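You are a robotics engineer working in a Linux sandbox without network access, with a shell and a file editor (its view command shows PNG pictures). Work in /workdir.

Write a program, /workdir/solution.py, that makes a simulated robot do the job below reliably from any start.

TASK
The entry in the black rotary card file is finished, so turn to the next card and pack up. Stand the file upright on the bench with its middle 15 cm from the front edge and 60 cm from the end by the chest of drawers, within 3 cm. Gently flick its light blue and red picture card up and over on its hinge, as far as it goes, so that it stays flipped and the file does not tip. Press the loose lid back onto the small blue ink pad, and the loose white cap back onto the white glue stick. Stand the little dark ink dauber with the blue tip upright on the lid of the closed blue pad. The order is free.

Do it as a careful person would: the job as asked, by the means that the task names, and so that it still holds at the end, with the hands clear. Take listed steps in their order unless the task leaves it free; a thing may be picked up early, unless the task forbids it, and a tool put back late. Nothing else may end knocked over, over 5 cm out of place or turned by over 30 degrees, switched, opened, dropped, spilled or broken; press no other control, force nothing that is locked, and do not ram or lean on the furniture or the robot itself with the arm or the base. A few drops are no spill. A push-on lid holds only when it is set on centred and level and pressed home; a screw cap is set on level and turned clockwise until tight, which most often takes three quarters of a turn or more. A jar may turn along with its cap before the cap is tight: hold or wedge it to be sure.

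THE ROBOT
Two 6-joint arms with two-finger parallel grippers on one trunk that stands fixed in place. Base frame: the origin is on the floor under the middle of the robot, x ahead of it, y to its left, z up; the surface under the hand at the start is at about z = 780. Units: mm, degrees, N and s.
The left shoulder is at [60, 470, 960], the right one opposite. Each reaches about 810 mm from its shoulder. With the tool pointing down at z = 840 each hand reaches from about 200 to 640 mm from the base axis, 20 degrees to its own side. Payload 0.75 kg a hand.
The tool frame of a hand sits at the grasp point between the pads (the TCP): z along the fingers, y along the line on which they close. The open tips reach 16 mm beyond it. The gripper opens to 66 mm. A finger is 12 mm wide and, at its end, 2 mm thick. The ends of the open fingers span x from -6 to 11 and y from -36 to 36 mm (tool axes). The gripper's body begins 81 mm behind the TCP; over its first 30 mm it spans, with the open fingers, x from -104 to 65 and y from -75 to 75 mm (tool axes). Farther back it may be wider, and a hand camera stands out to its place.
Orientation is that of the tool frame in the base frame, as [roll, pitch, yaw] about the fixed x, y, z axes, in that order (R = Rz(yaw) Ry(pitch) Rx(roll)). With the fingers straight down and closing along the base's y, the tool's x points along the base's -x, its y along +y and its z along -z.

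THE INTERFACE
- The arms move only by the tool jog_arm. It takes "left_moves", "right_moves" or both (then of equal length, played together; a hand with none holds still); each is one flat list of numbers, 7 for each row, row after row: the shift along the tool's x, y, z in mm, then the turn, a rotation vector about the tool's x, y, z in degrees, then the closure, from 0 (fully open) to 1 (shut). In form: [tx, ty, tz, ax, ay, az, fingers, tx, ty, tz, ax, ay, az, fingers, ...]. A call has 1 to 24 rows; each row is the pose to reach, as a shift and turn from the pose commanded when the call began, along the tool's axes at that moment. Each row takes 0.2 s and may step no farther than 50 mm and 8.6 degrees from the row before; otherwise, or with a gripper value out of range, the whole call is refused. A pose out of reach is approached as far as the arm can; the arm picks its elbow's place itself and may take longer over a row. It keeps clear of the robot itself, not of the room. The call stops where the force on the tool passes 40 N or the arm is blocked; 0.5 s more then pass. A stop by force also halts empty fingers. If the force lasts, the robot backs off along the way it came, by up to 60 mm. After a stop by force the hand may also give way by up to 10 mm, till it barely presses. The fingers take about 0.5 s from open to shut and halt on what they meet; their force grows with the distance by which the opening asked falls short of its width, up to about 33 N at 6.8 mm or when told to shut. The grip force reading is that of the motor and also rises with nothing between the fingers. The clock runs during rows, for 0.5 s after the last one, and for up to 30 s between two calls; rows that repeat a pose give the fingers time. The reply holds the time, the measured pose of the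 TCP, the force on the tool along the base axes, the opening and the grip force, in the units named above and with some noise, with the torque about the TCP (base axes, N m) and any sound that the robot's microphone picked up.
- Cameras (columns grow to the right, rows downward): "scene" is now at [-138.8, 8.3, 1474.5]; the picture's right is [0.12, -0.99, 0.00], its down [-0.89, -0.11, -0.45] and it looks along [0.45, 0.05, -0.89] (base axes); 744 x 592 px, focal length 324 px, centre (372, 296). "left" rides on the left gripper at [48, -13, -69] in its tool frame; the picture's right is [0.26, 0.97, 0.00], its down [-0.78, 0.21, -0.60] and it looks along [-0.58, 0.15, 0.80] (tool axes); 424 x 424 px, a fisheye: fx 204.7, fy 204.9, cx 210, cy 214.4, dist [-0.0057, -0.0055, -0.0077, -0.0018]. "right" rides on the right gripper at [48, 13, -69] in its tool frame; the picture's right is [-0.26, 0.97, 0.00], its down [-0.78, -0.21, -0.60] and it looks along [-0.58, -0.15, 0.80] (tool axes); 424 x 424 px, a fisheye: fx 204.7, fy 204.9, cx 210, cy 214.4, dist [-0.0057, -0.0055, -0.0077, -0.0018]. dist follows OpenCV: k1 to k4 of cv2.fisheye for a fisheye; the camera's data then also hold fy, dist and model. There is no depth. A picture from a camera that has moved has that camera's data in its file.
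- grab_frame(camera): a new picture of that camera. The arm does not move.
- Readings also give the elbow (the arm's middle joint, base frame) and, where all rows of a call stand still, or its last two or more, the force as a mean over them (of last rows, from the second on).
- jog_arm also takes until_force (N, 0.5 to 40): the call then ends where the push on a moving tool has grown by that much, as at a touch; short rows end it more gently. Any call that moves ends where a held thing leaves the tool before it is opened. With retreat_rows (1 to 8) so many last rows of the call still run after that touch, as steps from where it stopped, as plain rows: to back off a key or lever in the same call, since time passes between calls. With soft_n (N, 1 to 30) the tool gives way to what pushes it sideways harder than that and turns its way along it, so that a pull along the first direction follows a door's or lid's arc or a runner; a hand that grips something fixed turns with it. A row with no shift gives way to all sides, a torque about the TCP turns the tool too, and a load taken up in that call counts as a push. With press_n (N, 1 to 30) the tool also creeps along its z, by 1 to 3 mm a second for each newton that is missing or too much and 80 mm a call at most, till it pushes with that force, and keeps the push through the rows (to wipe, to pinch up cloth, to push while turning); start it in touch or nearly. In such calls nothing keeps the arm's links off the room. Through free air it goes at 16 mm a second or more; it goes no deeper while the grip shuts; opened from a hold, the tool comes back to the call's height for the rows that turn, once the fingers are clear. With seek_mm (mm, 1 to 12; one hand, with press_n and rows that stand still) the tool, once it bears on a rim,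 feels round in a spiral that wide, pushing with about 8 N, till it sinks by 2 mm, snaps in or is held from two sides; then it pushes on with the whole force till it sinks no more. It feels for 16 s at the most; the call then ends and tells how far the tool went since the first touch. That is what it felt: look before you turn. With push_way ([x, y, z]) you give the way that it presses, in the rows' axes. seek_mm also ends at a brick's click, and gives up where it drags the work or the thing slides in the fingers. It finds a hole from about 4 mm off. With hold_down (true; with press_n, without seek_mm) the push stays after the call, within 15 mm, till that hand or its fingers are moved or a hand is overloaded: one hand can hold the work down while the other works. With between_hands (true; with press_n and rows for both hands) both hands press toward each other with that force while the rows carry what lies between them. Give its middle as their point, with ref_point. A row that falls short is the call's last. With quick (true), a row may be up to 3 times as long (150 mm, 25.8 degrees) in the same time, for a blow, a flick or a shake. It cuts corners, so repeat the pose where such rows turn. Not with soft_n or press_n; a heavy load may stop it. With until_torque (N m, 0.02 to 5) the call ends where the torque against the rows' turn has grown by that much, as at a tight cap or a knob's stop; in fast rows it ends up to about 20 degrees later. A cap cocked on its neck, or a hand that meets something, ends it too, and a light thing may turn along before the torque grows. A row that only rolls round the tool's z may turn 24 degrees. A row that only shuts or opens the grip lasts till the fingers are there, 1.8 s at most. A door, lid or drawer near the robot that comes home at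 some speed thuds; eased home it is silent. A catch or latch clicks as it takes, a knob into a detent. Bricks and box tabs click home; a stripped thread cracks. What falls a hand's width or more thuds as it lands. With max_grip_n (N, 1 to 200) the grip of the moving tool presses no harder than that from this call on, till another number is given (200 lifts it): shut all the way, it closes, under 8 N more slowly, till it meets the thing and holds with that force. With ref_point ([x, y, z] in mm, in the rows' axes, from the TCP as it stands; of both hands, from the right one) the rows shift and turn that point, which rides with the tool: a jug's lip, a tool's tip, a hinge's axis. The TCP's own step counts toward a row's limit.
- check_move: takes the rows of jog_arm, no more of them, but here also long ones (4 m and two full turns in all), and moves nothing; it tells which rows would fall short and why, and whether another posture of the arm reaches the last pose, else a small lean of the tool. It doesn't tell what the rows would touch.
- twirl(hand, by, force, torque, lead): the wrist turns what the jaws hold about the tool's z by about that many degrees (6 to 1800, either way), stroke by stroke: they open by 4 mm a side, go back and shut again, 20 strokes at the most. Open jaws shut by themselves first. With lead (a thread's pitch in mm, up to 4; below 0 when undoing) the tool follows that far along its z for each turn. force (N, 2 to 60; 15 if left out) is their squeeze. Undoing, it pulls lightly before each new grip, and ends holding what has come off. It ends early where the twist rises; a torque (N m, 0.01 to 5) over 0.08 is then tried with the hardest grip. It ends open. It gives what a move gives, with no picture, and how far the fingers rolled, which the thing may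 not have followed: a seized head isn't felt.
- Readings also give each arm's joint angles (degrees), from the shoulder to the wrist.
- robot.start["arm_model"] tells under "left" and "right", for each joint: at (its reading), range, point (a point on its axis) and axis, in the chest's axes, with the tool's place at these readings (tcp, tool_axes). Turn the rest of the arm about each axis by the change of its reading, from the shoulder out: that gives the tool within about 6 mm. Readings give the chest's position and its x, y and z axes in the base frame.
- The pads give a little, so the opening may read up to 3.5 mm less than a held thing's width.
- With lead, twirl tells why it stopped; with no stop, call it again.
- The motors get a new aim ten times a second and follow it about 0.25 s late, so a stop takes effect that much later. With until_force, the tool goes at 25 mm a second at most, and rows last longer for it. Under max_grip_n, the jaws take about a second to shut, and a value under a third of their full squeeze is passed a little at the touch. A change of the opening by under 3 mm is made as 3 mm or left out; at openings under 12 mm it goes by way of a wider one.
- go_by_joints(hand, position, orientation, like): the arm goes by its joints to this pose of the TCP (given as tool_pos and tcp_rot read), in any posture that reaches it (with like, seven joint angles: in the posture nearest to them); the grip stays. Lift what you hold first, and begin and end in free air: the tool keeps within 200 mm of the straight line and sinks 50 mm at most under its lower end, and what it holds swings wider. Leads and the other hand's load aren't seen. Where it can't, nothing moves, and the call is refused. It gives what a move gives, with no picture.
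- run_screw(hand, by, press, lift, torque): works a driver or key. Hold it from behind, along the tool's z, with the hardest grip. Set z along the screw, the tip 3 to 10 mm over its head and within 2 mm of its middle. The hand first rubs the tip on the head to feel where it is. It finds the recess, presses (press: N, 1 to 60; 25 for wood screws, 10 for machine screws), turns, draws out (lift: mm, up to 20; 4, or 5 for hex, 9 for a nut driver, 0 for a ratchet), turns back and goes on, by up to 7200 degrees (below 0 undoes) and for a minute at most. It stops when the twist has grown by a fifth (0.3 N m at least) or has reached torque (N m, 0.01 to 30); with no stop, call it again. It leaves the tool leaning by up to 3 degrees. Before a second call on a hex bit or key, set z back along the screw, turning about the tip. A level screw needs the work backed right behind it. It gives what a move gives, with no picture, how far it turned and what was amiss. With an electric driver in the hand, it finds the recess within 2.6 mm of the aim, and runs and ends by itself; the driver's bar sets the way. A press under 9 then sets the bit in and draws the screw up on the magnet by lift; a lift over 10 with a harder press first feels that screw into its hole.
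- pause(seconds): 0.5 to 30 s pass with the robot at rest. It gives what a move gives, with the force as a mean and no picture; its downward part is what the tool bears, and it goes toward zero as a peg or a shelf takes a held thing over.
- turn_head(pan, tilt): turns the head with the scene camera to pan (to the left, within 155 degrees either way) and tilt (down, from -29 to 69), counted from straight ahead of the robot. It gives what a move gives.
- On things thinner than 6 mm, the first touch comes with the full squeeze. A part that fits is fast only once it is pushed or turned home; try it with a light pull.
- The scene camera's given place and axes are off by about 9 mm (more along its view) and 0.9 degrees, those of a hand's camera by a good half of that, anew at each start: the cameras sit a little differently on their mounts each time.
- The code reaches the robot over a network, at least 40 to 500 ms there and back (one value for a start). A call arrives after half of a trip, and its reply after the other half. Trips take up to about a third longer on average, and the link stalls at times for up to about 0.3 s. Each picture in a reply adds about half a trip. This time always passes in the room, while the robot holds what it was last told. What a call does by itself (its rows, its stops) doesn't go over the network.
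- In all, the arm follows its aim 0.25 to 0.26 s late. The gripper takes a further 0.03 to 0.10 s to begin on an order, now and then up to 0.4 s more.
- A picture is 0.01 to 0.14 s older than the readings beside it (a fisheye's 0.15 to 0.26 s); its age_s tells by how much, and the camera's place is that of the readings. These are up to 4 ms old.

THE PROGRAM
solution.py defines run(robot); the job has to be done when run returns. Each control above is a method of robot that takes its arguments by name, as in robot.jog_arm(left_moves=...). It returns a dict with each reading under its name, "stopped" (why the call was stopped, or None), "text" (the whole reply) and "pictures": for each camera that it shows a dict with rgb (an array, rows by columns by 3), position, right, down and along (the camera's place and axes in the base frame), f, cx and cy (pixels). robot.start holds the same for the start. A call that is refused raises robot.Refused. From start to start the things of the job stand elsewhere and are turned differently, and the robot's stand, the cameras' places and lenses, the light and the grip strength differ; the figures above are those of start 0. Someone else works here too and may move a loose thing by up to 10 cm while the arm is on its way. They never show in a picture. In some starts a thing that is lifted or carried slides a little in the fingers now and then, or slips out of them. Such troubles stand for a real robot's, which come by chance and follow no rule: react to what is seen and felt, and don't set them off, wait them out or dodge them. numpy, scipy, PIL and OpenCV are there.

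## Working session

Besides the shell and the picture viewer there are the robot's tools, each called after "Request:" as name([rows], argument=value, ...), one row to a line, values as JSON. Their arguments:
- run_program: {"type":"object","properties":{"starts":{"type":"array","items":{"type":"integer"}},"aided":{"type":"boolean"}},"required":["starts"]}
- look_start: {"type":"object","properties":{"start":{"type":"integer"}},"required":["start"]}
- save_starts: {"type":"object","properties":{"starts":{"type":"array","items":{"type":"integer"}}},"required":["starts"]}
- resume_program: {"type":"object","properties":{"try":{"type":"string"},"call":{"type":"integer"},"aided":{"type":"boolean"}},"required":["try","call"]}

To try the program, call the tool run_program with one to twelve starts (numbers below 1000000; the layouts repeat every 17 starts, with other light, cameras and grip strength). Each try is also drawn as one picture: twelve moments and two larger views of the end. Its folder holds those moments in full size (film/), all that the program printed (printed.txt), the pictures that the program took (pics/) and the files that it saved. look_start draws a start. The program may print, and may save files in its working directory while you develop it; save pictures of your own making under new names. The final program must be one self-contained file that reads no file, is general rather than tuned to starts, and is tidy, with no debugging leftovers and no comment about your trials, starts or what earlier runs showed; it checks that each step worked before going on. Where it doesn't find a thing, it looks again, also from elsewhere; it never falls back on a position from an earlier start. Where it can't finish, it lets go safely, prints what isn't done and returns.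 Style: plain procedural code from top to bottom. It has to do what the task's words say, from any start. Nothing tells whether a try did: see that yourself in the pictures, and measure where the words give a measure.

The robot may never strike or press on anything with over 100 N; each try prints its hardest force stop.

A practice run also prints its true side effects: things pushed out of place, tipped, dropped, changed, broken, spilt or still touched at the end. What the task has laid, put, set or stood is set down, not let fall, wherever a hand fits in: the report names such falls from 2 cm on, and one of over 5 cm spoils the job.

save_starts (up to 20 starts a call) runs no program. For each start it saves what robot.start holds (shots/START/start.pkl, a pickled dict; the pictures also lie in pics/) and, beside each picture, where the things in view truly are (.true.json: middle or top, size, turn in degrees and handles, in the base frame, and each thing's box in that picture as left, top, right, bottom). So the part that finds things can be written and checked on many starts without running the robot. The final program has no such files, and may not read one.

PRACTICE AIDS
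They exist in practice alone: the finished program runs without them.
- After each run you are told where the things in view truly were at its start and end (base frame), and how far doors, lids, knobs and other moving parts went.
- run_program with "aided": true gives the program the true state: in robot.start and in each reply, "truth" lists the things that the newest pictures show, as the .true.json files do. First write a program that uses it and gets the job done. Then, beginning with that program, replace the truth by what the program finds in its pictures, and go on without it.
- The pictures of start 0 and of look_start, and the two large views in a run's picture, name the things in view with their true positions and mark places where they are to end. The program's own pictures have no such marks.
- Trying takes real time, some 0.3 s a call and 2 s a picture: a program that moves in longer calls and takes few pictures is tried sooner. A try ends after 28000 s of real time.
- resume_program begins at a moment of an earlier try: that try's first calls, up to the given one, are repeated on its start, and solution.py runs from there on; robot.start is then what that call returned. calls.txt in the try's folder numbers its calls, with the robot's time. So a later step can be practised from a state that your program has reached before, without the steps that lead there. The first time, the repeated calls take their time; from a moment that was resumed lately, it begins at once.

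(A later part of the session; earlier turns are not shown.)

```bash
cd /workdir; for s in 17 24 27 23; do echo == $s; cat runs/009_start$s/dbg.txt | grep -v '^ *[~^]*$' | grep -v '^  File' | grep -v 'flick\|^    \|let_go' | awk '/plan_stack/{p=1} p' | cut -c1-330; done; grep -h '^ *[0-9]* *[0-9.]* \(take (.*file\|45.5\|<file\)' runs/009*/dbg.txt
```

```text
== 17
 76 173.6 plan_stack (lid) -> (0.65 left 180 12) 
 79 181.6 glance (left) -> {..} None
 79 181.6 look (left lid ([395.4 221.2 800.1] R)) -> True <lid [394.8 221.1 780.1] r[ 0.   0.  90.5] L12.0 s0.98>
 83 188.6 take (left lid ([394.8 221.6 800.2] R) 33.30 200) -> None 32.2
 85 190.4 glance (left) -> {..} <lid [ 3.7 -0.3 19.7] r[-178.1   -0.5   18.8] L12.0 s0.88>
 87 194.1 glance (left) -> {..} <lid [ 3.4 -0.1 20.4] r[178.4  -0.3 -17.9] L12.0 s0.88>
 87 194.1 look (left pad ([523.7 215.1 806.9] R)) -> True <pad [523.4 215.1 780.6] r[ 0.  0. 84.] L12.0 s0.96>
 89 196.5 glance (left) -> {..} <lid [ 6.  -0.2 20.7] r[178.4   0.8 -22.3] L12.0 s0.45>
 95 204.7    press [524.  215.2 807.7] [-12.    5.3  10.3] 32.2 []
 96 205.7    press [524.5 215.1 806.6] [ 9.9 -5.6 22.6] 32.2 ['heard: snap']
 97 206.8    press [524.6 215.4 805.9] [15.4 -8.4 29.2] 32.2 []
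 98 207.8    press [524.5 215.9 805.2] [ 15.1 -10.   33.5] 32.3 []
103 213.3 plan_stack (dauber) -> (0.39 left 345 -12) 
106 220.9 glance (left) -> {..} None
106 220.9              ~~~~~^^^^^^^^^^^^^
<run_path>.Trouble: the dauber is not where it was
 None
106 220.9 plan_stack (cap) -> (0.56 right 45 12) 
109 230.2 glance (right) -> {..} None
109 230.2 look (right cap ([ 378.2 -171.   815.5] R)) -> True <cap [ 378.9 -169.2  779.8] r[ 0.   0.  -0.7] L12.0 s0.99>
115 239.8 take (right cap ([ 378.6 -169.6  815.4] R) 31.60 200) -> None 30.7
117 241.6 glance (right) -> {..} <cap [ 7.  -0.1 37.2] r[  64.3 -153.3   -4.3] L12.0 s0.78>
119 247.2 glance (right) -> {..} <cap [ 7.6  2.7 30.5] r[  64.  -153.1   -4.2] L12.0 s0.32>
119 247.2 look (right stick ([ 558.7 -268.4  918.8] R)) -> True <stick [ 561.6 -268.8  780. ] r[0.  0.  0.1] L12.0 s0.92>
121 249.5 glance (right) -> {..} <cap [ 8.1  0.1 29.4] r[  64.5 -155.6   -6.8] L12.0 s0.24>
132 265.9    press [ 561.5 -268.6  902.6] [-14.1  -4.    8.5] 30.7 []
133 266.9    press [ 561.4 -269.1  901.1] [11.2  4.5 21. ] 30.7 ['heard: snap']
134 267.9    press [ 561.4 -269.7  898.4] [ 1.6  0.7 24.5] 30.9 []
135 268.9    press [ 559.9 -270.   885.5] [ 4.7  2.  25. ] 30.7 []
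136 269.8    press [ 558.9 -270.2  868.9] [ 0.   1.9 29. ] 28.8 []
137 270.8    press [ 558.1 -268.9  848.6] [-3.5 -0.2 33. ] 29.1 []
138 272.2 ine 6, in send
<run_path>.Trouble: the right arm was stopped: stopped in row 2 (right hand): the force on the tool passed its limit at 40 N (the readings are from after the stop); the commanded pose is now the measured one
 stopped in row 2 (right hand): the force on the tool passed its limit at 40 N (the readings are from after the stop); the commanded pose is now the measured one
== 24
 74 156.8 plan_stack (lid) -> (0.82 left 0 0) 
 78 170.0 glance (left) -> {..} None
 78 170.0 look (left lid ([401.3 275.6 798.9] R)) -> True <lid [401.6 272.8 780. ] r[ 0.   0.  90.2] L12.0 s0.99>
 83 178.2 take (left lid ([401.6 275.8 798.8] R) 33.30 200) -> None 32.2
 85 179.9 glance (left) -> {..} <lid [ 3.   0.3 19.6] r[  -1.6 -179.     0.6] L12.0 s0.60>
 87 183.5 glance (left) -> {..} <lid [ 2.6 -0.2 19.9] r[  0.1 179.8  -0.3] L12.0 s0.76>
 87 183.5 look (left pad ([513.2 207.  806.5] R)) -> True <pad [511.5 204.7 780.6] r[ 0.   0.  60.9] L12.0 s0.98>
 89 186.2 glance (left) -> {..} <lid [ 3.4 -0.4 18.9] r[   0.5 -178.9   -0.8] L12.0 s0.64>
 98 198.4    press [514.  207.5 807.1] [-10.3   5.4  12.4] 32.2 ['heard: snap']
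 99 199.3    press [514.  207.5 806.9] [-0.9  0.8 20.8] 32.2 []
100 200.3    press [513.4 207.8 806.7] [-11.5   7.8  22.6] 32.2 []
101 201.3    press [512.7 207.9 805.3] [16.6 -7.2 29.8] 32.4 []
102 202.2    press [512.6 208.2 803.9] [-5.   3.6 36. ] 32.2 []
103 203.8    follow [513.4 207.  806.3] [-3.9  3.4  0.2] 32.2 ['heard: pop']
107 207.6 plan_stack (dauber) -> (0.40 left 345 -12) 
110 214.1 glance (left) -> {..} None
110 214.1              ~~~~~^^^^^^^^^^^^^
<run_path>.Trouble: the dauber is not where it was
 None
110 214.1 plan_stack (cap) -> (0.53 right 15 12) 
114 225.7 glance (right) -> {..} None
114 225.7 look (right cap ([ 381.4 -118.6  815.6] R)) -> True <cap [ 382.4 -117.7  780.4] r[0.  0.  0.3] L12.0 s0.97>
122 239.2 take (right cap ([ 382.  -117.8  816. ] R) 31.60 200) -> None 29.6
124 240.9 glance (right) -> {..} <cap [ 7.4  0.1 34.5] r[  21.1 -165.8   -2.4] L12.0 s0.67>
127 247.0 glance (right) -> {..} <cap [ 7.9 -0.1 31.6] r[  20.9 -167.4   -2.8] L12.0 s0.47>
127 247.0 look (right stick ([ 443.1 -131.2  916.2] R)) -> True <stick [ 444.6 -130.4  780.5] r[0.  0.  0.1] L12.0 s0.99>
129 249.2 glance (right) -> {..} <cap [ 7.5  0.1 32. ] r[  22.  -167.6   -2.6] L12.0 s0.47>
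140 265.4    follow [ 446.8 -129.4  904.5] [ 8.5  7.8 11.7] 28.8 ['heard: snap']
141 266.3    press [ 444.5 -129.9  904.4] [-8.9 -8.4  8.5] 28.8 []
142 267.3    press [ 444.  -130.   904.3] [-4.3 -4.2 15.7] 28.8 []
143 268.2    press [ 443.6 -129.8  903.9] [ 2.   2.8 25.7] 28.8 []
144 269.2    press [ 443.7 -130.   903.7] [ 5.4  5.2 33.9] 28.8 []
145 270.2    press [ 441.9 -130.   895.9] [-1.5 -0.5 31.8] 29.0 []
146 271.3 ine 6, in send
<run_path>.Trouble: the right arm was stopped: stopped in row 2 (right hand): the force on the tool passed its limit at 41 N (the readings are from after the stop); the commanded pose is now the measured one
 stopped in row 2 (right hand): the force on the tool passed its limit at 41 N (the readings are from after the stop); the commanded pose is now the measured one
== 27
 86 183.2 plan_stack (lid) -> (0.95 left 270 -12) 
 90 193.6 glance (left) -> {..} None
 90 193.6 look (left lid ([402.9 218.  799. ] R)) -> True <lid [396.6 217.8 780.1] r[ 0.   0.  89.7] L12.0 s0.99>
 96 203.1 take (left lid ([402.9 217.8 799. ] R) 46.40 200) -> None 45.1
 98 204.9 glance (left) -> {..} <lid [ 1.6 -0.1 20. ] r[120.2 120.3  12.8] L12.0 s0.99>
101 212.9 glance (left) -> {..} <lid [ 1.5 -0.1 20.5] r[119.7 120.   11.9] L12.0 s0.81>
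101 212.9 look (left pad ([524.8 191.4 806.2] R)) -> True <pad [527.7 186.3 780.4] r[ 0.   0.  22.9] L12.0 s0.99>
103 215.2 glance (left) -> {..} <lid [ 1.6 -0.1 20.4] r[120.1 119.9  12.1] L12.0 s0.65>
112 227.3    press [524.1 192.2 808.1] [-1.5  1.2  7.8] 45.1 []
113 228.3    press [523.7 192.7 806.9] [-11.1   5.7  17.1] 45.1 ['heard: snap']
114 229.2    press [523.8 192.8 806.8] [-13.2   6.1  25.3] 45.1 []
115 230.2    press [523.9 193.1 806.4] [-6.7  1.1 32.4] 45.1 []
116 231.5  line 6, in send
<run_path>.Trouble: the left arm was stopped: stopped in row 2 (left hand): the force on the tool passed its limit at 40 N (the readings are from after the stop); the commanded pose is now the measured one
 stopped in row 2 (left hand): the force on the tool passed its limit at 40 N (the readings are from after the stop); the commanded pose is now the measured one
== 23
 85 233.9 plan_stack (lid) -> (9.04 left 270 12) 
 89 245.5 glance (left) -> {..} None
 89 245.5 look (left lid ([396.2 220.7 800.3] R)) -> True <lid [396.8 221.1 779.6] r[ 0.   0.  90.3] L12.0 s0.99>
 94 255.5 take (left lid ([396.4 221.1 799.7] R) 46.40 200) -> None 45.1
 96 257.5 glance (left) -> {..} <lid [ 3.5  0.  20. ] r[-121.4 -121.2   13.4] L12.0 s0.96>
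100 270.6 glance (left) -> {..} <lid [ 3.4  0.4 19.9] r[-122.1 -121.6   13.1] L12.0 s0.78>
100 270.6 look (left pad ([470.7 116.6 807.3] R)) -> True <pad [469.8 116.6 779.9] r[ 0.   0.  94.9] L12.0 s0.93>
102 274.1 glance (left) -> {..} <lid [ 3.8  0.1 19.3] r[-121.4 -122.4   12.9] L12.0 s0.74>
110 288.2    follow [469.3 116.6 808.9] [-15.2  12.5   0. ] 45.1 ['heard: snap']
111 289.4    press [469.6 116.6 808.6] [ 3.4 -3.  12.1] 45.1 []
112 290.7    press [469.6 116.8 807.9] [-18.7  13.8  17.8] 45.1 []
113 291.9    press [470.3 116.8 807.3] [ 19.6 -14.7  30. ] 45.1 []
118 298.4 plan_stack (dauber) -> (2.46 left 330 -24) 
123 313.3 glance (left) -> {..} None
123 313.3 look (left dauber ([368.8 301.7 802.5] R)) -> False <dauber [410.9 277.8 780.1] r[0.  0.  0.1] L12.0 s0.91>
123 313.3 plan_stack (dauber) -> (2.46 left 330 -24) 
125 316.1 glance (left) -> {..} None
125 316.1 look (left dauber ([419.  273.1 802.8] R)) -> True <dauber [411.8 277.5 780.2] r[0.  0.  0.1] L12.0 s0.97>
129 325.4 take (left dauber ([419.9 272.8 802.9] R) 16 12) -> None 15.8
131 327.5 glance (left) -> {..} <dauber [-1.1 -0.1 23.2] r[ 40.1 150.6   7.7] L12.0 s1.00>
134 335.4 glance (left) -> {..} <dauber [-1.1  0.  23.3] r[ 40.4 150.6   7.4] L12.0 s0.95>
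134 335.4 look (left lid ([473.4 125.  820.7] R)) -> False <lid [470.2 112.4 777.3] r[  0.    0.  -85.2] L12.0 s0.79>
136 337.9 glance (left) -> {..} <dauber [-0.8  0.1 23. ] r[ 40.4 150.7   6.8] L12.0 s1.00>
136 337.9    if look(h, STACKS[name][0], raised(tool_for(seated(name, yaw), a['held']), 16 if name == 'cap' else 0)):
<run_path>.Trouble: the lid is not where it was
 None
 42 119.2 take (right file ([441.1 -66.3 864.3] R) 23 200 6) -> None 19.8
 60 149.8 <file [372.   48.6 781. ] r[ -0.    0.  149.6] L10.5 s0.56>
 66 156.8 45.5 [0.2 0.3 0.4]
 42 133.3 take (right file ([ 498.9 -107.1  861. ] R) 23 200 6) -> None 19.8
 67 201.6 <file [384.4  59.  780.3] r[  0.    0.  -75.7] L10.1 s0.50>
 75 214.2 45.5 [ 0.2 -0.7 -0.3]
 42 110.6 take (left file ([436.6 127.4 850.9] R) 41 200 9) -> None 43.4
 57 131.5 <file [385.2 103.1 780.3] r[  0.    0.  -60.9] L9.1 s0.50>
 64 140.2 45.5 [ 0.2 -0.5  0.1]
 42 115.4 take (left file ([438.7  61.7 864.3] R) 23 200 6) -> None 19.7
 62 148.1 <file [382.   49.2 781. ] r[  0.    0.  -74.7] L10.4 s0.52>
 76 166.7 45.5 [-0.8 -0.2  0.1]
```

```bash
cd /workdir && ls -la . p runs && wc -l p/*.py && cat p/a_base.py
```

```text
.:
total 220
drwxr-xr-x  9 agent agent 4096 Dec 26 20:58 .
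drwxr-xr-x 22 root  root  4096 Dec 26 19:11 ..
drwxr-xr-x  2 agent agent 4096 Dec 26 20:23 __pycache__
-rw-r--r--  1 agent agent  860 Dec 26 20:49 a.txt
-rw-r--r--  1 agent agent  854 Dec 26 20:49 b.txt
-rw-r--r--  1 agent agent 1881 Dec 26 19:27 dev.py
-rw-r--r--  1 agent agent 1488 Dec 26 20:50 devrun.py
-rw-r--r--  1 agent agent 3871 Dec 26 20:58 dv.py
-rw-r--r--  1 agent agent 2866 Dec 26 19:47 fitk.py
-rw-r--r--  1 agent agent  703 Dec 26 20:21 harness.py
-rw-r--r--  1 agent agent 1153 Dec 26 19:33 kin.py
-rw-r--r--  1 agent agent  814 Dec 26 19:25 mont.py
drwxr-xr-x  2 agent agent 4096 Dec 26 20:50 p
drwxr-xr-x  2 agent agent 4096 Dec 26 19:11 pics
drwxr-xr-x 33 agent agent 4096 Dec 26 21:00 runs
-rw-r--r--  1 agent agent 8505 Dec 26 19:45 sfm.py
drwxr-xr-x 19 agent agent 4096 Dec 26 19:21 shots
-rw-r--r--  1 agent agent 2048 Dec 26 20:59 solution.py
drwxr-xr-x  3 agent agent 4096 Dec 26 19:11 start0
-rw-r--r--  1 agent agent  816 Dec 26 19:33 t1.py
-rw-r--r--  1 agent agent 1472 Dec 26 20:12 t10.py
-rw-r--r--  1 agent agent 1550 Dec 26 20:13 t11.py
-rw-r--r--  1 agent agent 1696 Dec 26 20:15 t12.py
-rw-r--r--  1 agent agent 1343 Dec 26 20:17 t13.py
-rw-r--r--  1 agent agent 1052 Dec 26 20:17 t14.py
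-rw-r--r--  1 agent agent 2253 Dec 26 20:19 t15.py
-rw-r--r--  1 agent agent 1228 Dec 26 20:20 t16.py
-rw-r--r--  1 agent agent  138 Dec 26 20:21 t17.py
-rw-r--r--  1 agent agent 1365 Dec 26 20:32 t18.py
-rw-r--r--  1 agent agent  771 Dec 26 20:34 t19.py
-rw-r--r--  1 agent agent 1752 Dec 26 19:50 t2.py
-rw-r--r--  1 agent agent  573 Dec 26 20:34 t20.py
-rw-r--r--  1 agent agent  825 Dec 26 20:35 t21.py
-rw-r--r--  1 agent agent  256 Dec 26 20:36 t22.py
-rw-r--r--  1 agent agent  985 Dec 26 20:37 t23.py
-rw-r--r--  1 agent agent  981 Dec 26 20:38 t24.py
-rw-r--r--  1 agent agent  635 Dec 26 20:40 t25.py
-rw-r--r--  1 agent agent 2578 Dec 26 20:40 t26.py
-rw-r--r--  1 agent agent  682 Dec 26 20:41 t27.py
-rw-r--r--  1 agent agent  578 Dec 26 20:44 t28.py
-rw-r--r--  1 agent agent 1124 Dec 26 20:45 t29.py
-rw-r--r--  1 agent agent 1870 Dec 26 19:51 t3.py
-rw-r--r--  1 agent agent  388 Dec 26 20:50 t30.py
-rw-r--r--  1 agent agent  666 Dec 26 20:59 t31.py
-rw-r--r--  1 agent agent  241 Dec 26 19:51 t4.py
-rw-r--r--  1 agent agent  583 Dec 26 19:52 t5.py
-rw-r--r--  1 agent agent  325 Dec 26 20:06 t6.py
-rw-r--r--  1 agent agent  575 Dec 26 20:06 t7.py
-rw-r--r--  1 agent agent 1213 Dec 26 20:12 t8.py
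-rw-r--r--  1 agent agent 1121 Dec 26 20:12 t9.py
drwxr-xr-x  2 agent agent 4096 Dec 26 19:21 v
-rw-r--r--  1 agent agent 2092 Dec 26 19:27 xl.py
-rw-r--r--  1 agent agent  299 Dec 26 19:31 zoom.py

p:
total 80
drwxr-xr-x 2 agent agent  4096 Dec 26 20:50 .
drwxr-xr-x 9 agent agent  4096 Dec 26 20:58 ..
-rw-r--r-- 1 agent agent  9847 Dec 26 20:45 a_base.py
-rw-r--r-- 1 agent agent 14225 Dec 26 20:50 b_cam.py
-rw-r--r-- 1 agent agent 14377 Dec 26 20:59 b_see.py
-rw-r--r-- 1 agent agent  5279 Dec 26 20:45 c_plan.py
-rw-r--r-- 1 agent agent  4155 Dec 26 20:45 d_survey.py
-rw-r--r-- 1 agent agent 11880 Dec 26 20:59 e_hand.py

runs:
total 132
drwxr-xr-x 33 agent agent 4096 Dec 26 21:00 .
drwxr-xr-x  9 agent agent 4096 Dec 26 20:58 ..
drwxr-xr-x  4 agent agent 4096 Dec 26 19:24 002_start0
drwxr-xr-x  4 agent agent 4096 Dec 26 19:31 003_start10
drwxr-xr-x  4 agent agent 4096 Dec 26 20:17 004_start20
drwxr-xr-x  4 agent agent 4096 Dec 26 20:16 004_start23
drwxr-xr-x  4 agent agent 4096 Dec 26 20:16 004_start25
drwxr-xr-x  4 agent agent 4096 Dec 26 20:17 004_start32
drwxr-xr-x  4 agent agent 4096 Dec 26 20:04 005_start20
drwxr-xr-x  4 agent agent 4096 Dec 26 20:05 005_start23
drwxr-xr-x  4 agent agent 4096 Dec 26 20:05 005_start25
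drwxr-xr-x  4 agent agent 4096 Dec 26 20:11 006_start20
drwxr-xr-x  4 agent agent 4096 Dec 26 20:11 006_start23
drwxr-xr-x  4 agent agent 4096 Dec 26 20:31 007_start17
drwxr-xr-x  4 agent agent 4096 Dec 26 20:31 007_start18
drwxr-xr-x  4 agent agent 4096 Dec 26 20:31 007_start19
drwxr-xr-x  4 agent agent 4096 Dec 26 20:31 007_start20
drwxr-xr-x  4 agent agent 4096 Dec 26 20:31 007_start21
drwxr-xr-x  4 agent agent 4096 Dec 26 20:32 007_start22
drwxr-xr-x  4 agent agent 4096 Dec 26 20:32 007_start23
drwxr-xr-x  4 agent agent 4096 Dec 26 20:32 007_start24
drwxr-xr-x  4 agent agent 4096 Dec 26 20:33 007_start25
drwxr-xr-x  4 agent agent 4096 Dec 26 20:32 007_start26
drwxr-xr-x  4 agent agent 4096 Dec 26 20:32 007_start27
drwxr-xr-x  4 agent agent 4096 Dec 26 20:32 007_start28
drwxr-xr-x  4 agent agent 4096 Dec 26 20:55 008_start17
drwxr-xr-x  4 agent agent 4096 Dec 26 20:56 008_start24
drwxr-xr-x  4 agent agent 4096 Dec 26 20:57 008_start26
drwxr-xr-x  4 agent agent 4096 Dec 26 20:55 008_start27
drwxr-xr-x  4 agent agent 4096 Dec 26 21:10 009_start17
drwxr-xr-x  4 agent agent 4096 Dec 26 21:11 009_start23
drwxr-xr-x  4 agent agent 4096 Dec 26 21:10 009_start24
drwxr-xr-x  4 agent agent 4096 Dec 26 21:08 009_start27
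  243 p/a_base.py
  295 p/b_cam.py
  295 p/b_see.py
  123 p/c_plan.py
  101 p/d_survey.py
  274 p/e_hand.py
 1331 total
import numpy as np
import cv2
from scipy.optimize import least_squares
from scipy.spatial.transform import Rotation

BENCH = 780.0
UP = np.array([0.0, 0.0, 1.0])
SIDE = {'left': 1, 'right': -1}
LOW = np.array([-170.0, -100, 14, -140, 16, -168])
HIGH = np.array([170.0, 68, 165, 140, 122, 168])

W = {}


class Trouble(Exception):
    """A step did not work out."""


# ---------------------------------------------------------------- geometry

def turn(vector):
    return cv2.Rodrigues(np.radians(np.asarray(vector, float)))[0]


def rotvec(R):
    return Rotation.from_matrix(R).as_rotvec(degrees=True)


def rz(a):
    c, s = np.cos(np.radians(a)), np.sin(np.radians(a))
    return np.array([[c, -s, 0], [s, c, 0], [0, 0, 1.0]])


def ry(a):
    c, s = np.cos(np.radians(a)), np.sin(np.radians(a))
    return np.array([[c, 0, s], [0, 1.0, 0], [-s, 0, c]])


def heading(a):
    return rz(a)[:, 0]


def bearing(v):
    return np.degrees(np.arctan2(v[1], v[0]))


def wrap(a, period=360):
    return (a + period / 2) % period - period / 2


def norm(v):
    return np.linalg.norm(v, axis=-1)


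def pointing(yaw, tilt=0):
    """Tool axes with the camera behind the fingers as seen along yaw, and the fingers leaning that way by tilt."""
    return rz(yaw) @ ry(180 - tilt)


# ---------------------------------------------------------------- the arms

def forward(h, q):
    """TCP, tool axes, and each joint's axis and a point on it."""
    a = W[h]
    base = rz(q[0])
    elbow = a['shoulder'] + a['links'][0] * (base @ ry(q[1] + a['crank']))[:, 2]
    forearm = base @ ry(q[1] + q[2])
    wrist = elbow + a['links'][1] * forearm[:, 2]
    rolled = forearm @ rz(q[3])
    R = rolled @ ry(q[4]) @ rz(q[5])
    axes = np.array([UP, base[:, 1], base[:, 1], forearm[:, 2], rolled[:, 1], R[:, 2]])
    points = np.array([a['shoulder'], a['shoulder'], elbow, wrist, wrist, wrist])
    return wrist + a['links'][2] * R[:, 2], R, axes, points


def inverse(h, p, R):
    """Joint angles for a pose, or None where it is out of the range that is used here."""
    a = W[h]
    upper, fore, hand = a['links']
    w = p - hand * R[:, 2] - a['shoulder']
    r, d = np.hypot(w[0], w[1]), norm(w)
    if not 150 < d < upper + fore - 8:
        return None
    lean = np.arctan2(r, w[2]) - np.arccos((upper ** 2 + d * d - fore ** 2) / (2 * upper * d))
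    slope = np.degrees(np.arctan2(r - upper * np.sin(lean), w[2] - upper * np.cos(lean)))
    lean = np.degrees(lean) - a['crank']
    M = (rz(bearing(w)) @ ry(slope)).T @ R
    q = np.array([bearing(w), lean, slope - lean, bearing(M[:2, 2]),
                  np.degrees(np.arccos(np.clip(M[2, 2], -1, 1))), bearing([-M[2, 0], M[2, 1]])])
    return q if np.all(q > LOW) and np.all(q < HIGH) else None


def jacobian(p, axes, points):
    """Shift (mm) and turn (degrees) of a point on the tool for one degree of each joint."""
    return np.vstack([np.radians(np.cross(axes, p - points)).T, axes.T])


def take_readings(reply):
    W['reply'] = reply
    for h, s in SIDE.items():
        q = np.array(reply[h + '_joint angles'], float)[[0, 1, 3, 4, 5, 6]] * [-s, 1, 1, -s, 1, -s]
        p, R, axes, points = forward(h, q)
        read = Rotation.from_euler('xyz', reply[h + '_tcp_rot'], degrees=True).as_matrix()
        weight = np.repeat([0.4, 1.0], 3)
        J = jacobian(p, axes, points) * weight[:, None]
        miss = np.r_[reply[h + '_tool_pos'] - p, rotvec(read @ R.T)] * weight
        W[h]['q'] = q + np.linalg.solve(J.T @ J + np.eye(6), J.T @ miss)
        W[h]['width'] = float(reply[h + '_width'])


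def set_up(robot):
    W.clear()
    W.update(robot=robot, things={})
    for h, s in SIDE.items():
        model = robot.start['arm_model'][h]
        at = np.array(model['point'], float) + robot.start['chest position']
        tcp = np.array(model['tcp'], float) + robot.start['chest position']
        upper = at[3] - at[1]
        W[h] = dict(
            shoulder=at[1], links=(norm(upper), norm(at[5] - at[3]), norm(tcp - at[5])),
            crank=np.degrees(np.arctan2(np.dot(np.cross(UP, upper), model['axis'][1]), upper[2])) - model['at'][1],
            error=np.zeros(13), grip=0.0, held=None, views=[], matches=[], tips=[],
            lag=np.zeros((6, 2)), lag_spread=np.array([np.diag([0.1, 0.06]) ** 2] * 6))
        p = np.array(robot.start[h + '_tool_pos'], float)
        R = Rotation.from_euler('xyz', robot.start[h + '_tcp_rot'], degrees=True).as_matrix()
        picture = robot.start['pictures'][h]
        W[h]['mount'] = (picture['position'] - p) @ R, R.T @ picture_axes(picture)
    take_readings(robot.start)


def tool(h, q=None):
    """True pose of the tool for joint readings, by the calibration so far."""
    a = W[h]
    p, R = forward(h, (a['q'] if q is None else q) + a['error'][:6])[:2]
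    return p + a['error'][12] * UP, R


def joints_for(h, p, R):
    """Joint readings at which the tool truly has this pose, or None."""
    q = inverse(h, p - W[h]['error'][12] * UP, R)
    return None if q is None else q - W[h]['error'][:6]


def lead(h, q, way):
    """How far the command must lie from a joint angle to bring the joint there, against weight and friction."""
    p, R, axes, points = forward(h, q)
    out = (np.array([points[2], points[3], p - 120 * R[:, 2]]) - points[0]) @ heading(q[0])
    load = out @ [0.0074, 0.0034, 0.0059]
    sag = np.array([0, -0.22 - 0.2 * load, -0.37, 0, -0.12, 0])
    band = np.array([0.09, 0.45 + 0.1 * load, 0.33, 0.05, 0.12, 0.06])
    return sag + W[h]['lag'][:, 0] + way * (band + W[h]['lag'][:, 1])


def send(h, commands, grips, **options):
    """Play joint commands as rows of jog_arm."""
    a = W[h]
    poses = []
    p0, R0 = a['command']
    for q, grip in zip(commands, grips):
        p, R = forward(h, q)[:2]
        w = rotvec(R0.T @ R)
        n = int(max(norm(p - p0) / 48, norm(w) / 8.3)) + 1
        poses += [(p0 + (p - p0) * k / n, R0 @ turn(w * k / n), grip) for k in range(1, n + 1)]
        p0, R0 = p, R
    for first in range(0, len(poses), 24):
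        p0, R0 = a['command']
        rows = [np.r_[(p - p0) @ R0, rotvec(R0.T @ R), grip] for p, R, grip in poses[first:first + 24]]
        reply = W['robot'].jog_arm(**{h + '_moves': np.ravel(rows).tolist()}, **options)
        take_readings(reply)
        *a['command'], a['grip'] = poses[first:first + 24][-1]
        if reply['stopped']:
            a['command'] = forward(h, a['q'])[:2]
            raise Trouble('the %s arm was stopped: %s' % (h, reply['stopped']))


def follow(h, path, grip=None, learn=True):
    """Move along joint readings, one for each row, with the friction made up for; then ease off so that nothing creeps."""
    a = W[h]
    before, last, way, commands = a['q'], a['q'], np.zeros(6), []
    idle = np.abs(np.array(path) - before).max(0) < 0.04
    for q in path:
        way = np.where(~idle & (np.abs(q - last) > 0.004), np.sign(q - last), way)
        commands.append(q + lead(h, q, way))
        last = q
    commands += commands[-1:] * 2 + [last + lead(h, last, way * [1, 0.3, 0.5, 1, 1, 1])]
    send(h, commands, [a['grip'] if grip is None else grip] * len(commands))
    travel = np.abs(a['q'] - before)
    for j in np.flatnonzero(~idle & learn):
        P, H = a['lag_spread'][j], np.array([1, way[j]])
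        P += np.diag([0.02 + 0.08 * min(travel.max() / 25, 1), 0.02]) ** 2
        gain = P @ H / (H @ P @ H + (0.16 + 0.15 * min(travel[j] / 15, 1)) ** 2)
        a['lag'][j] += gain * (last[j] - a['q'][j])
        P -= np.outer(gain, H @ P)
    a['lag'][:, 1] = np.clip(a['lag'][:, 1], [-0.05, -0.2, -0.15, -0.05, -0.1, -0.05], [0.1, 0.4, 0.3, 0.1, 0.15, 0.1])


def eased(n):
    """Fractions of a way, row by row, with a soft start and a softer end."""
    t = np.arange(1, n + 1) / n
    return t * t * (6 - 8 * t + 3 * t * t)


def straight(h, start, end, step, bulge=0):
    """Joint readings along a straight or evenly bowed way between two poses, or None where it cannot be followed."""
    (p0, R0), (p1, R1) = start, end
    least = wrap(bearing(R1[:, 1]) - bearing(R0[:, 1]))
    for spin in (least, least - 360 * np.sign(least))[:1 + (abs(least) > 45)]:
        w = rotvec(rz(-spin) @ R1 @ R0.T)
        n = int(1.8 * max((norm(p1 - p0) + 2 * norm(bulge * np.ones(3))) / step, (abs(spin) + norm(w)) / min(7, step / 3))) + 1
        path = [joints_for(h, p0 + (p1 - p0) * t + 4 * t * (1 - t) * bulge, rz(spin * t) @ turn(w * t) @ R0) for t in np.r_[0, eased(n)]]
        if all(q is not None for q in path) and np.abs(np.diff(path, axis=0)).max() < 25:
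            return path[1:]
    return None


def swing(h, q0, q1):
    """Joint readings along the way on which each joint turns evenly."""
    (p0, R0), (p1, R1) = tool(h, q0), tool(h, q1)
    n = int(1.8 * max(norm(p1 - p0) / 42, norm(rotvec(R1 @ R0.T)) / 7.5, np.abs(q1 - q0).max() / 9)) + 1
    return [q0 + (q1 - q0) * t for t in eased(n)]


def move(h, p, R=None, step=30, within=None, **options):
    """Go straight to a true pose; with within (mm), creep on till the tool is that near."""
    R = tool(h)[1] if R is None else R
    for _ in range(6):
        path = straight(h, tool(h), (p, R), step)
        if path is None:
            raise Trouble('the %s hand cannot reach %s' % (h, np.round(p)))
        follow(h, path, **options)
        at, axes = tool(h)
        if within is None or (norm(at - p) < within and norm(rotvec(axes @ R.T)) < 0.5 + within / 2):
            return


def anchor(h, q):
    """Go to joint readings by an absolute command, after which the commanded pose is known."""
    a = W[h]
    a['command'] = p, R = forward(h, q + lead(h, q, 0))[:2]
    s = SIDE[h]
    take_readings(W['robot'].go_by_joints(
        hand=h, position=p.tolist(), orientation=Rotation.from_matrix(R).as_euler('xyz', degrees=True).tolist(),
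        like=np.insert(q * [-s, 1, 1, -s, 1, -s], 2, 0).tolist()))
```

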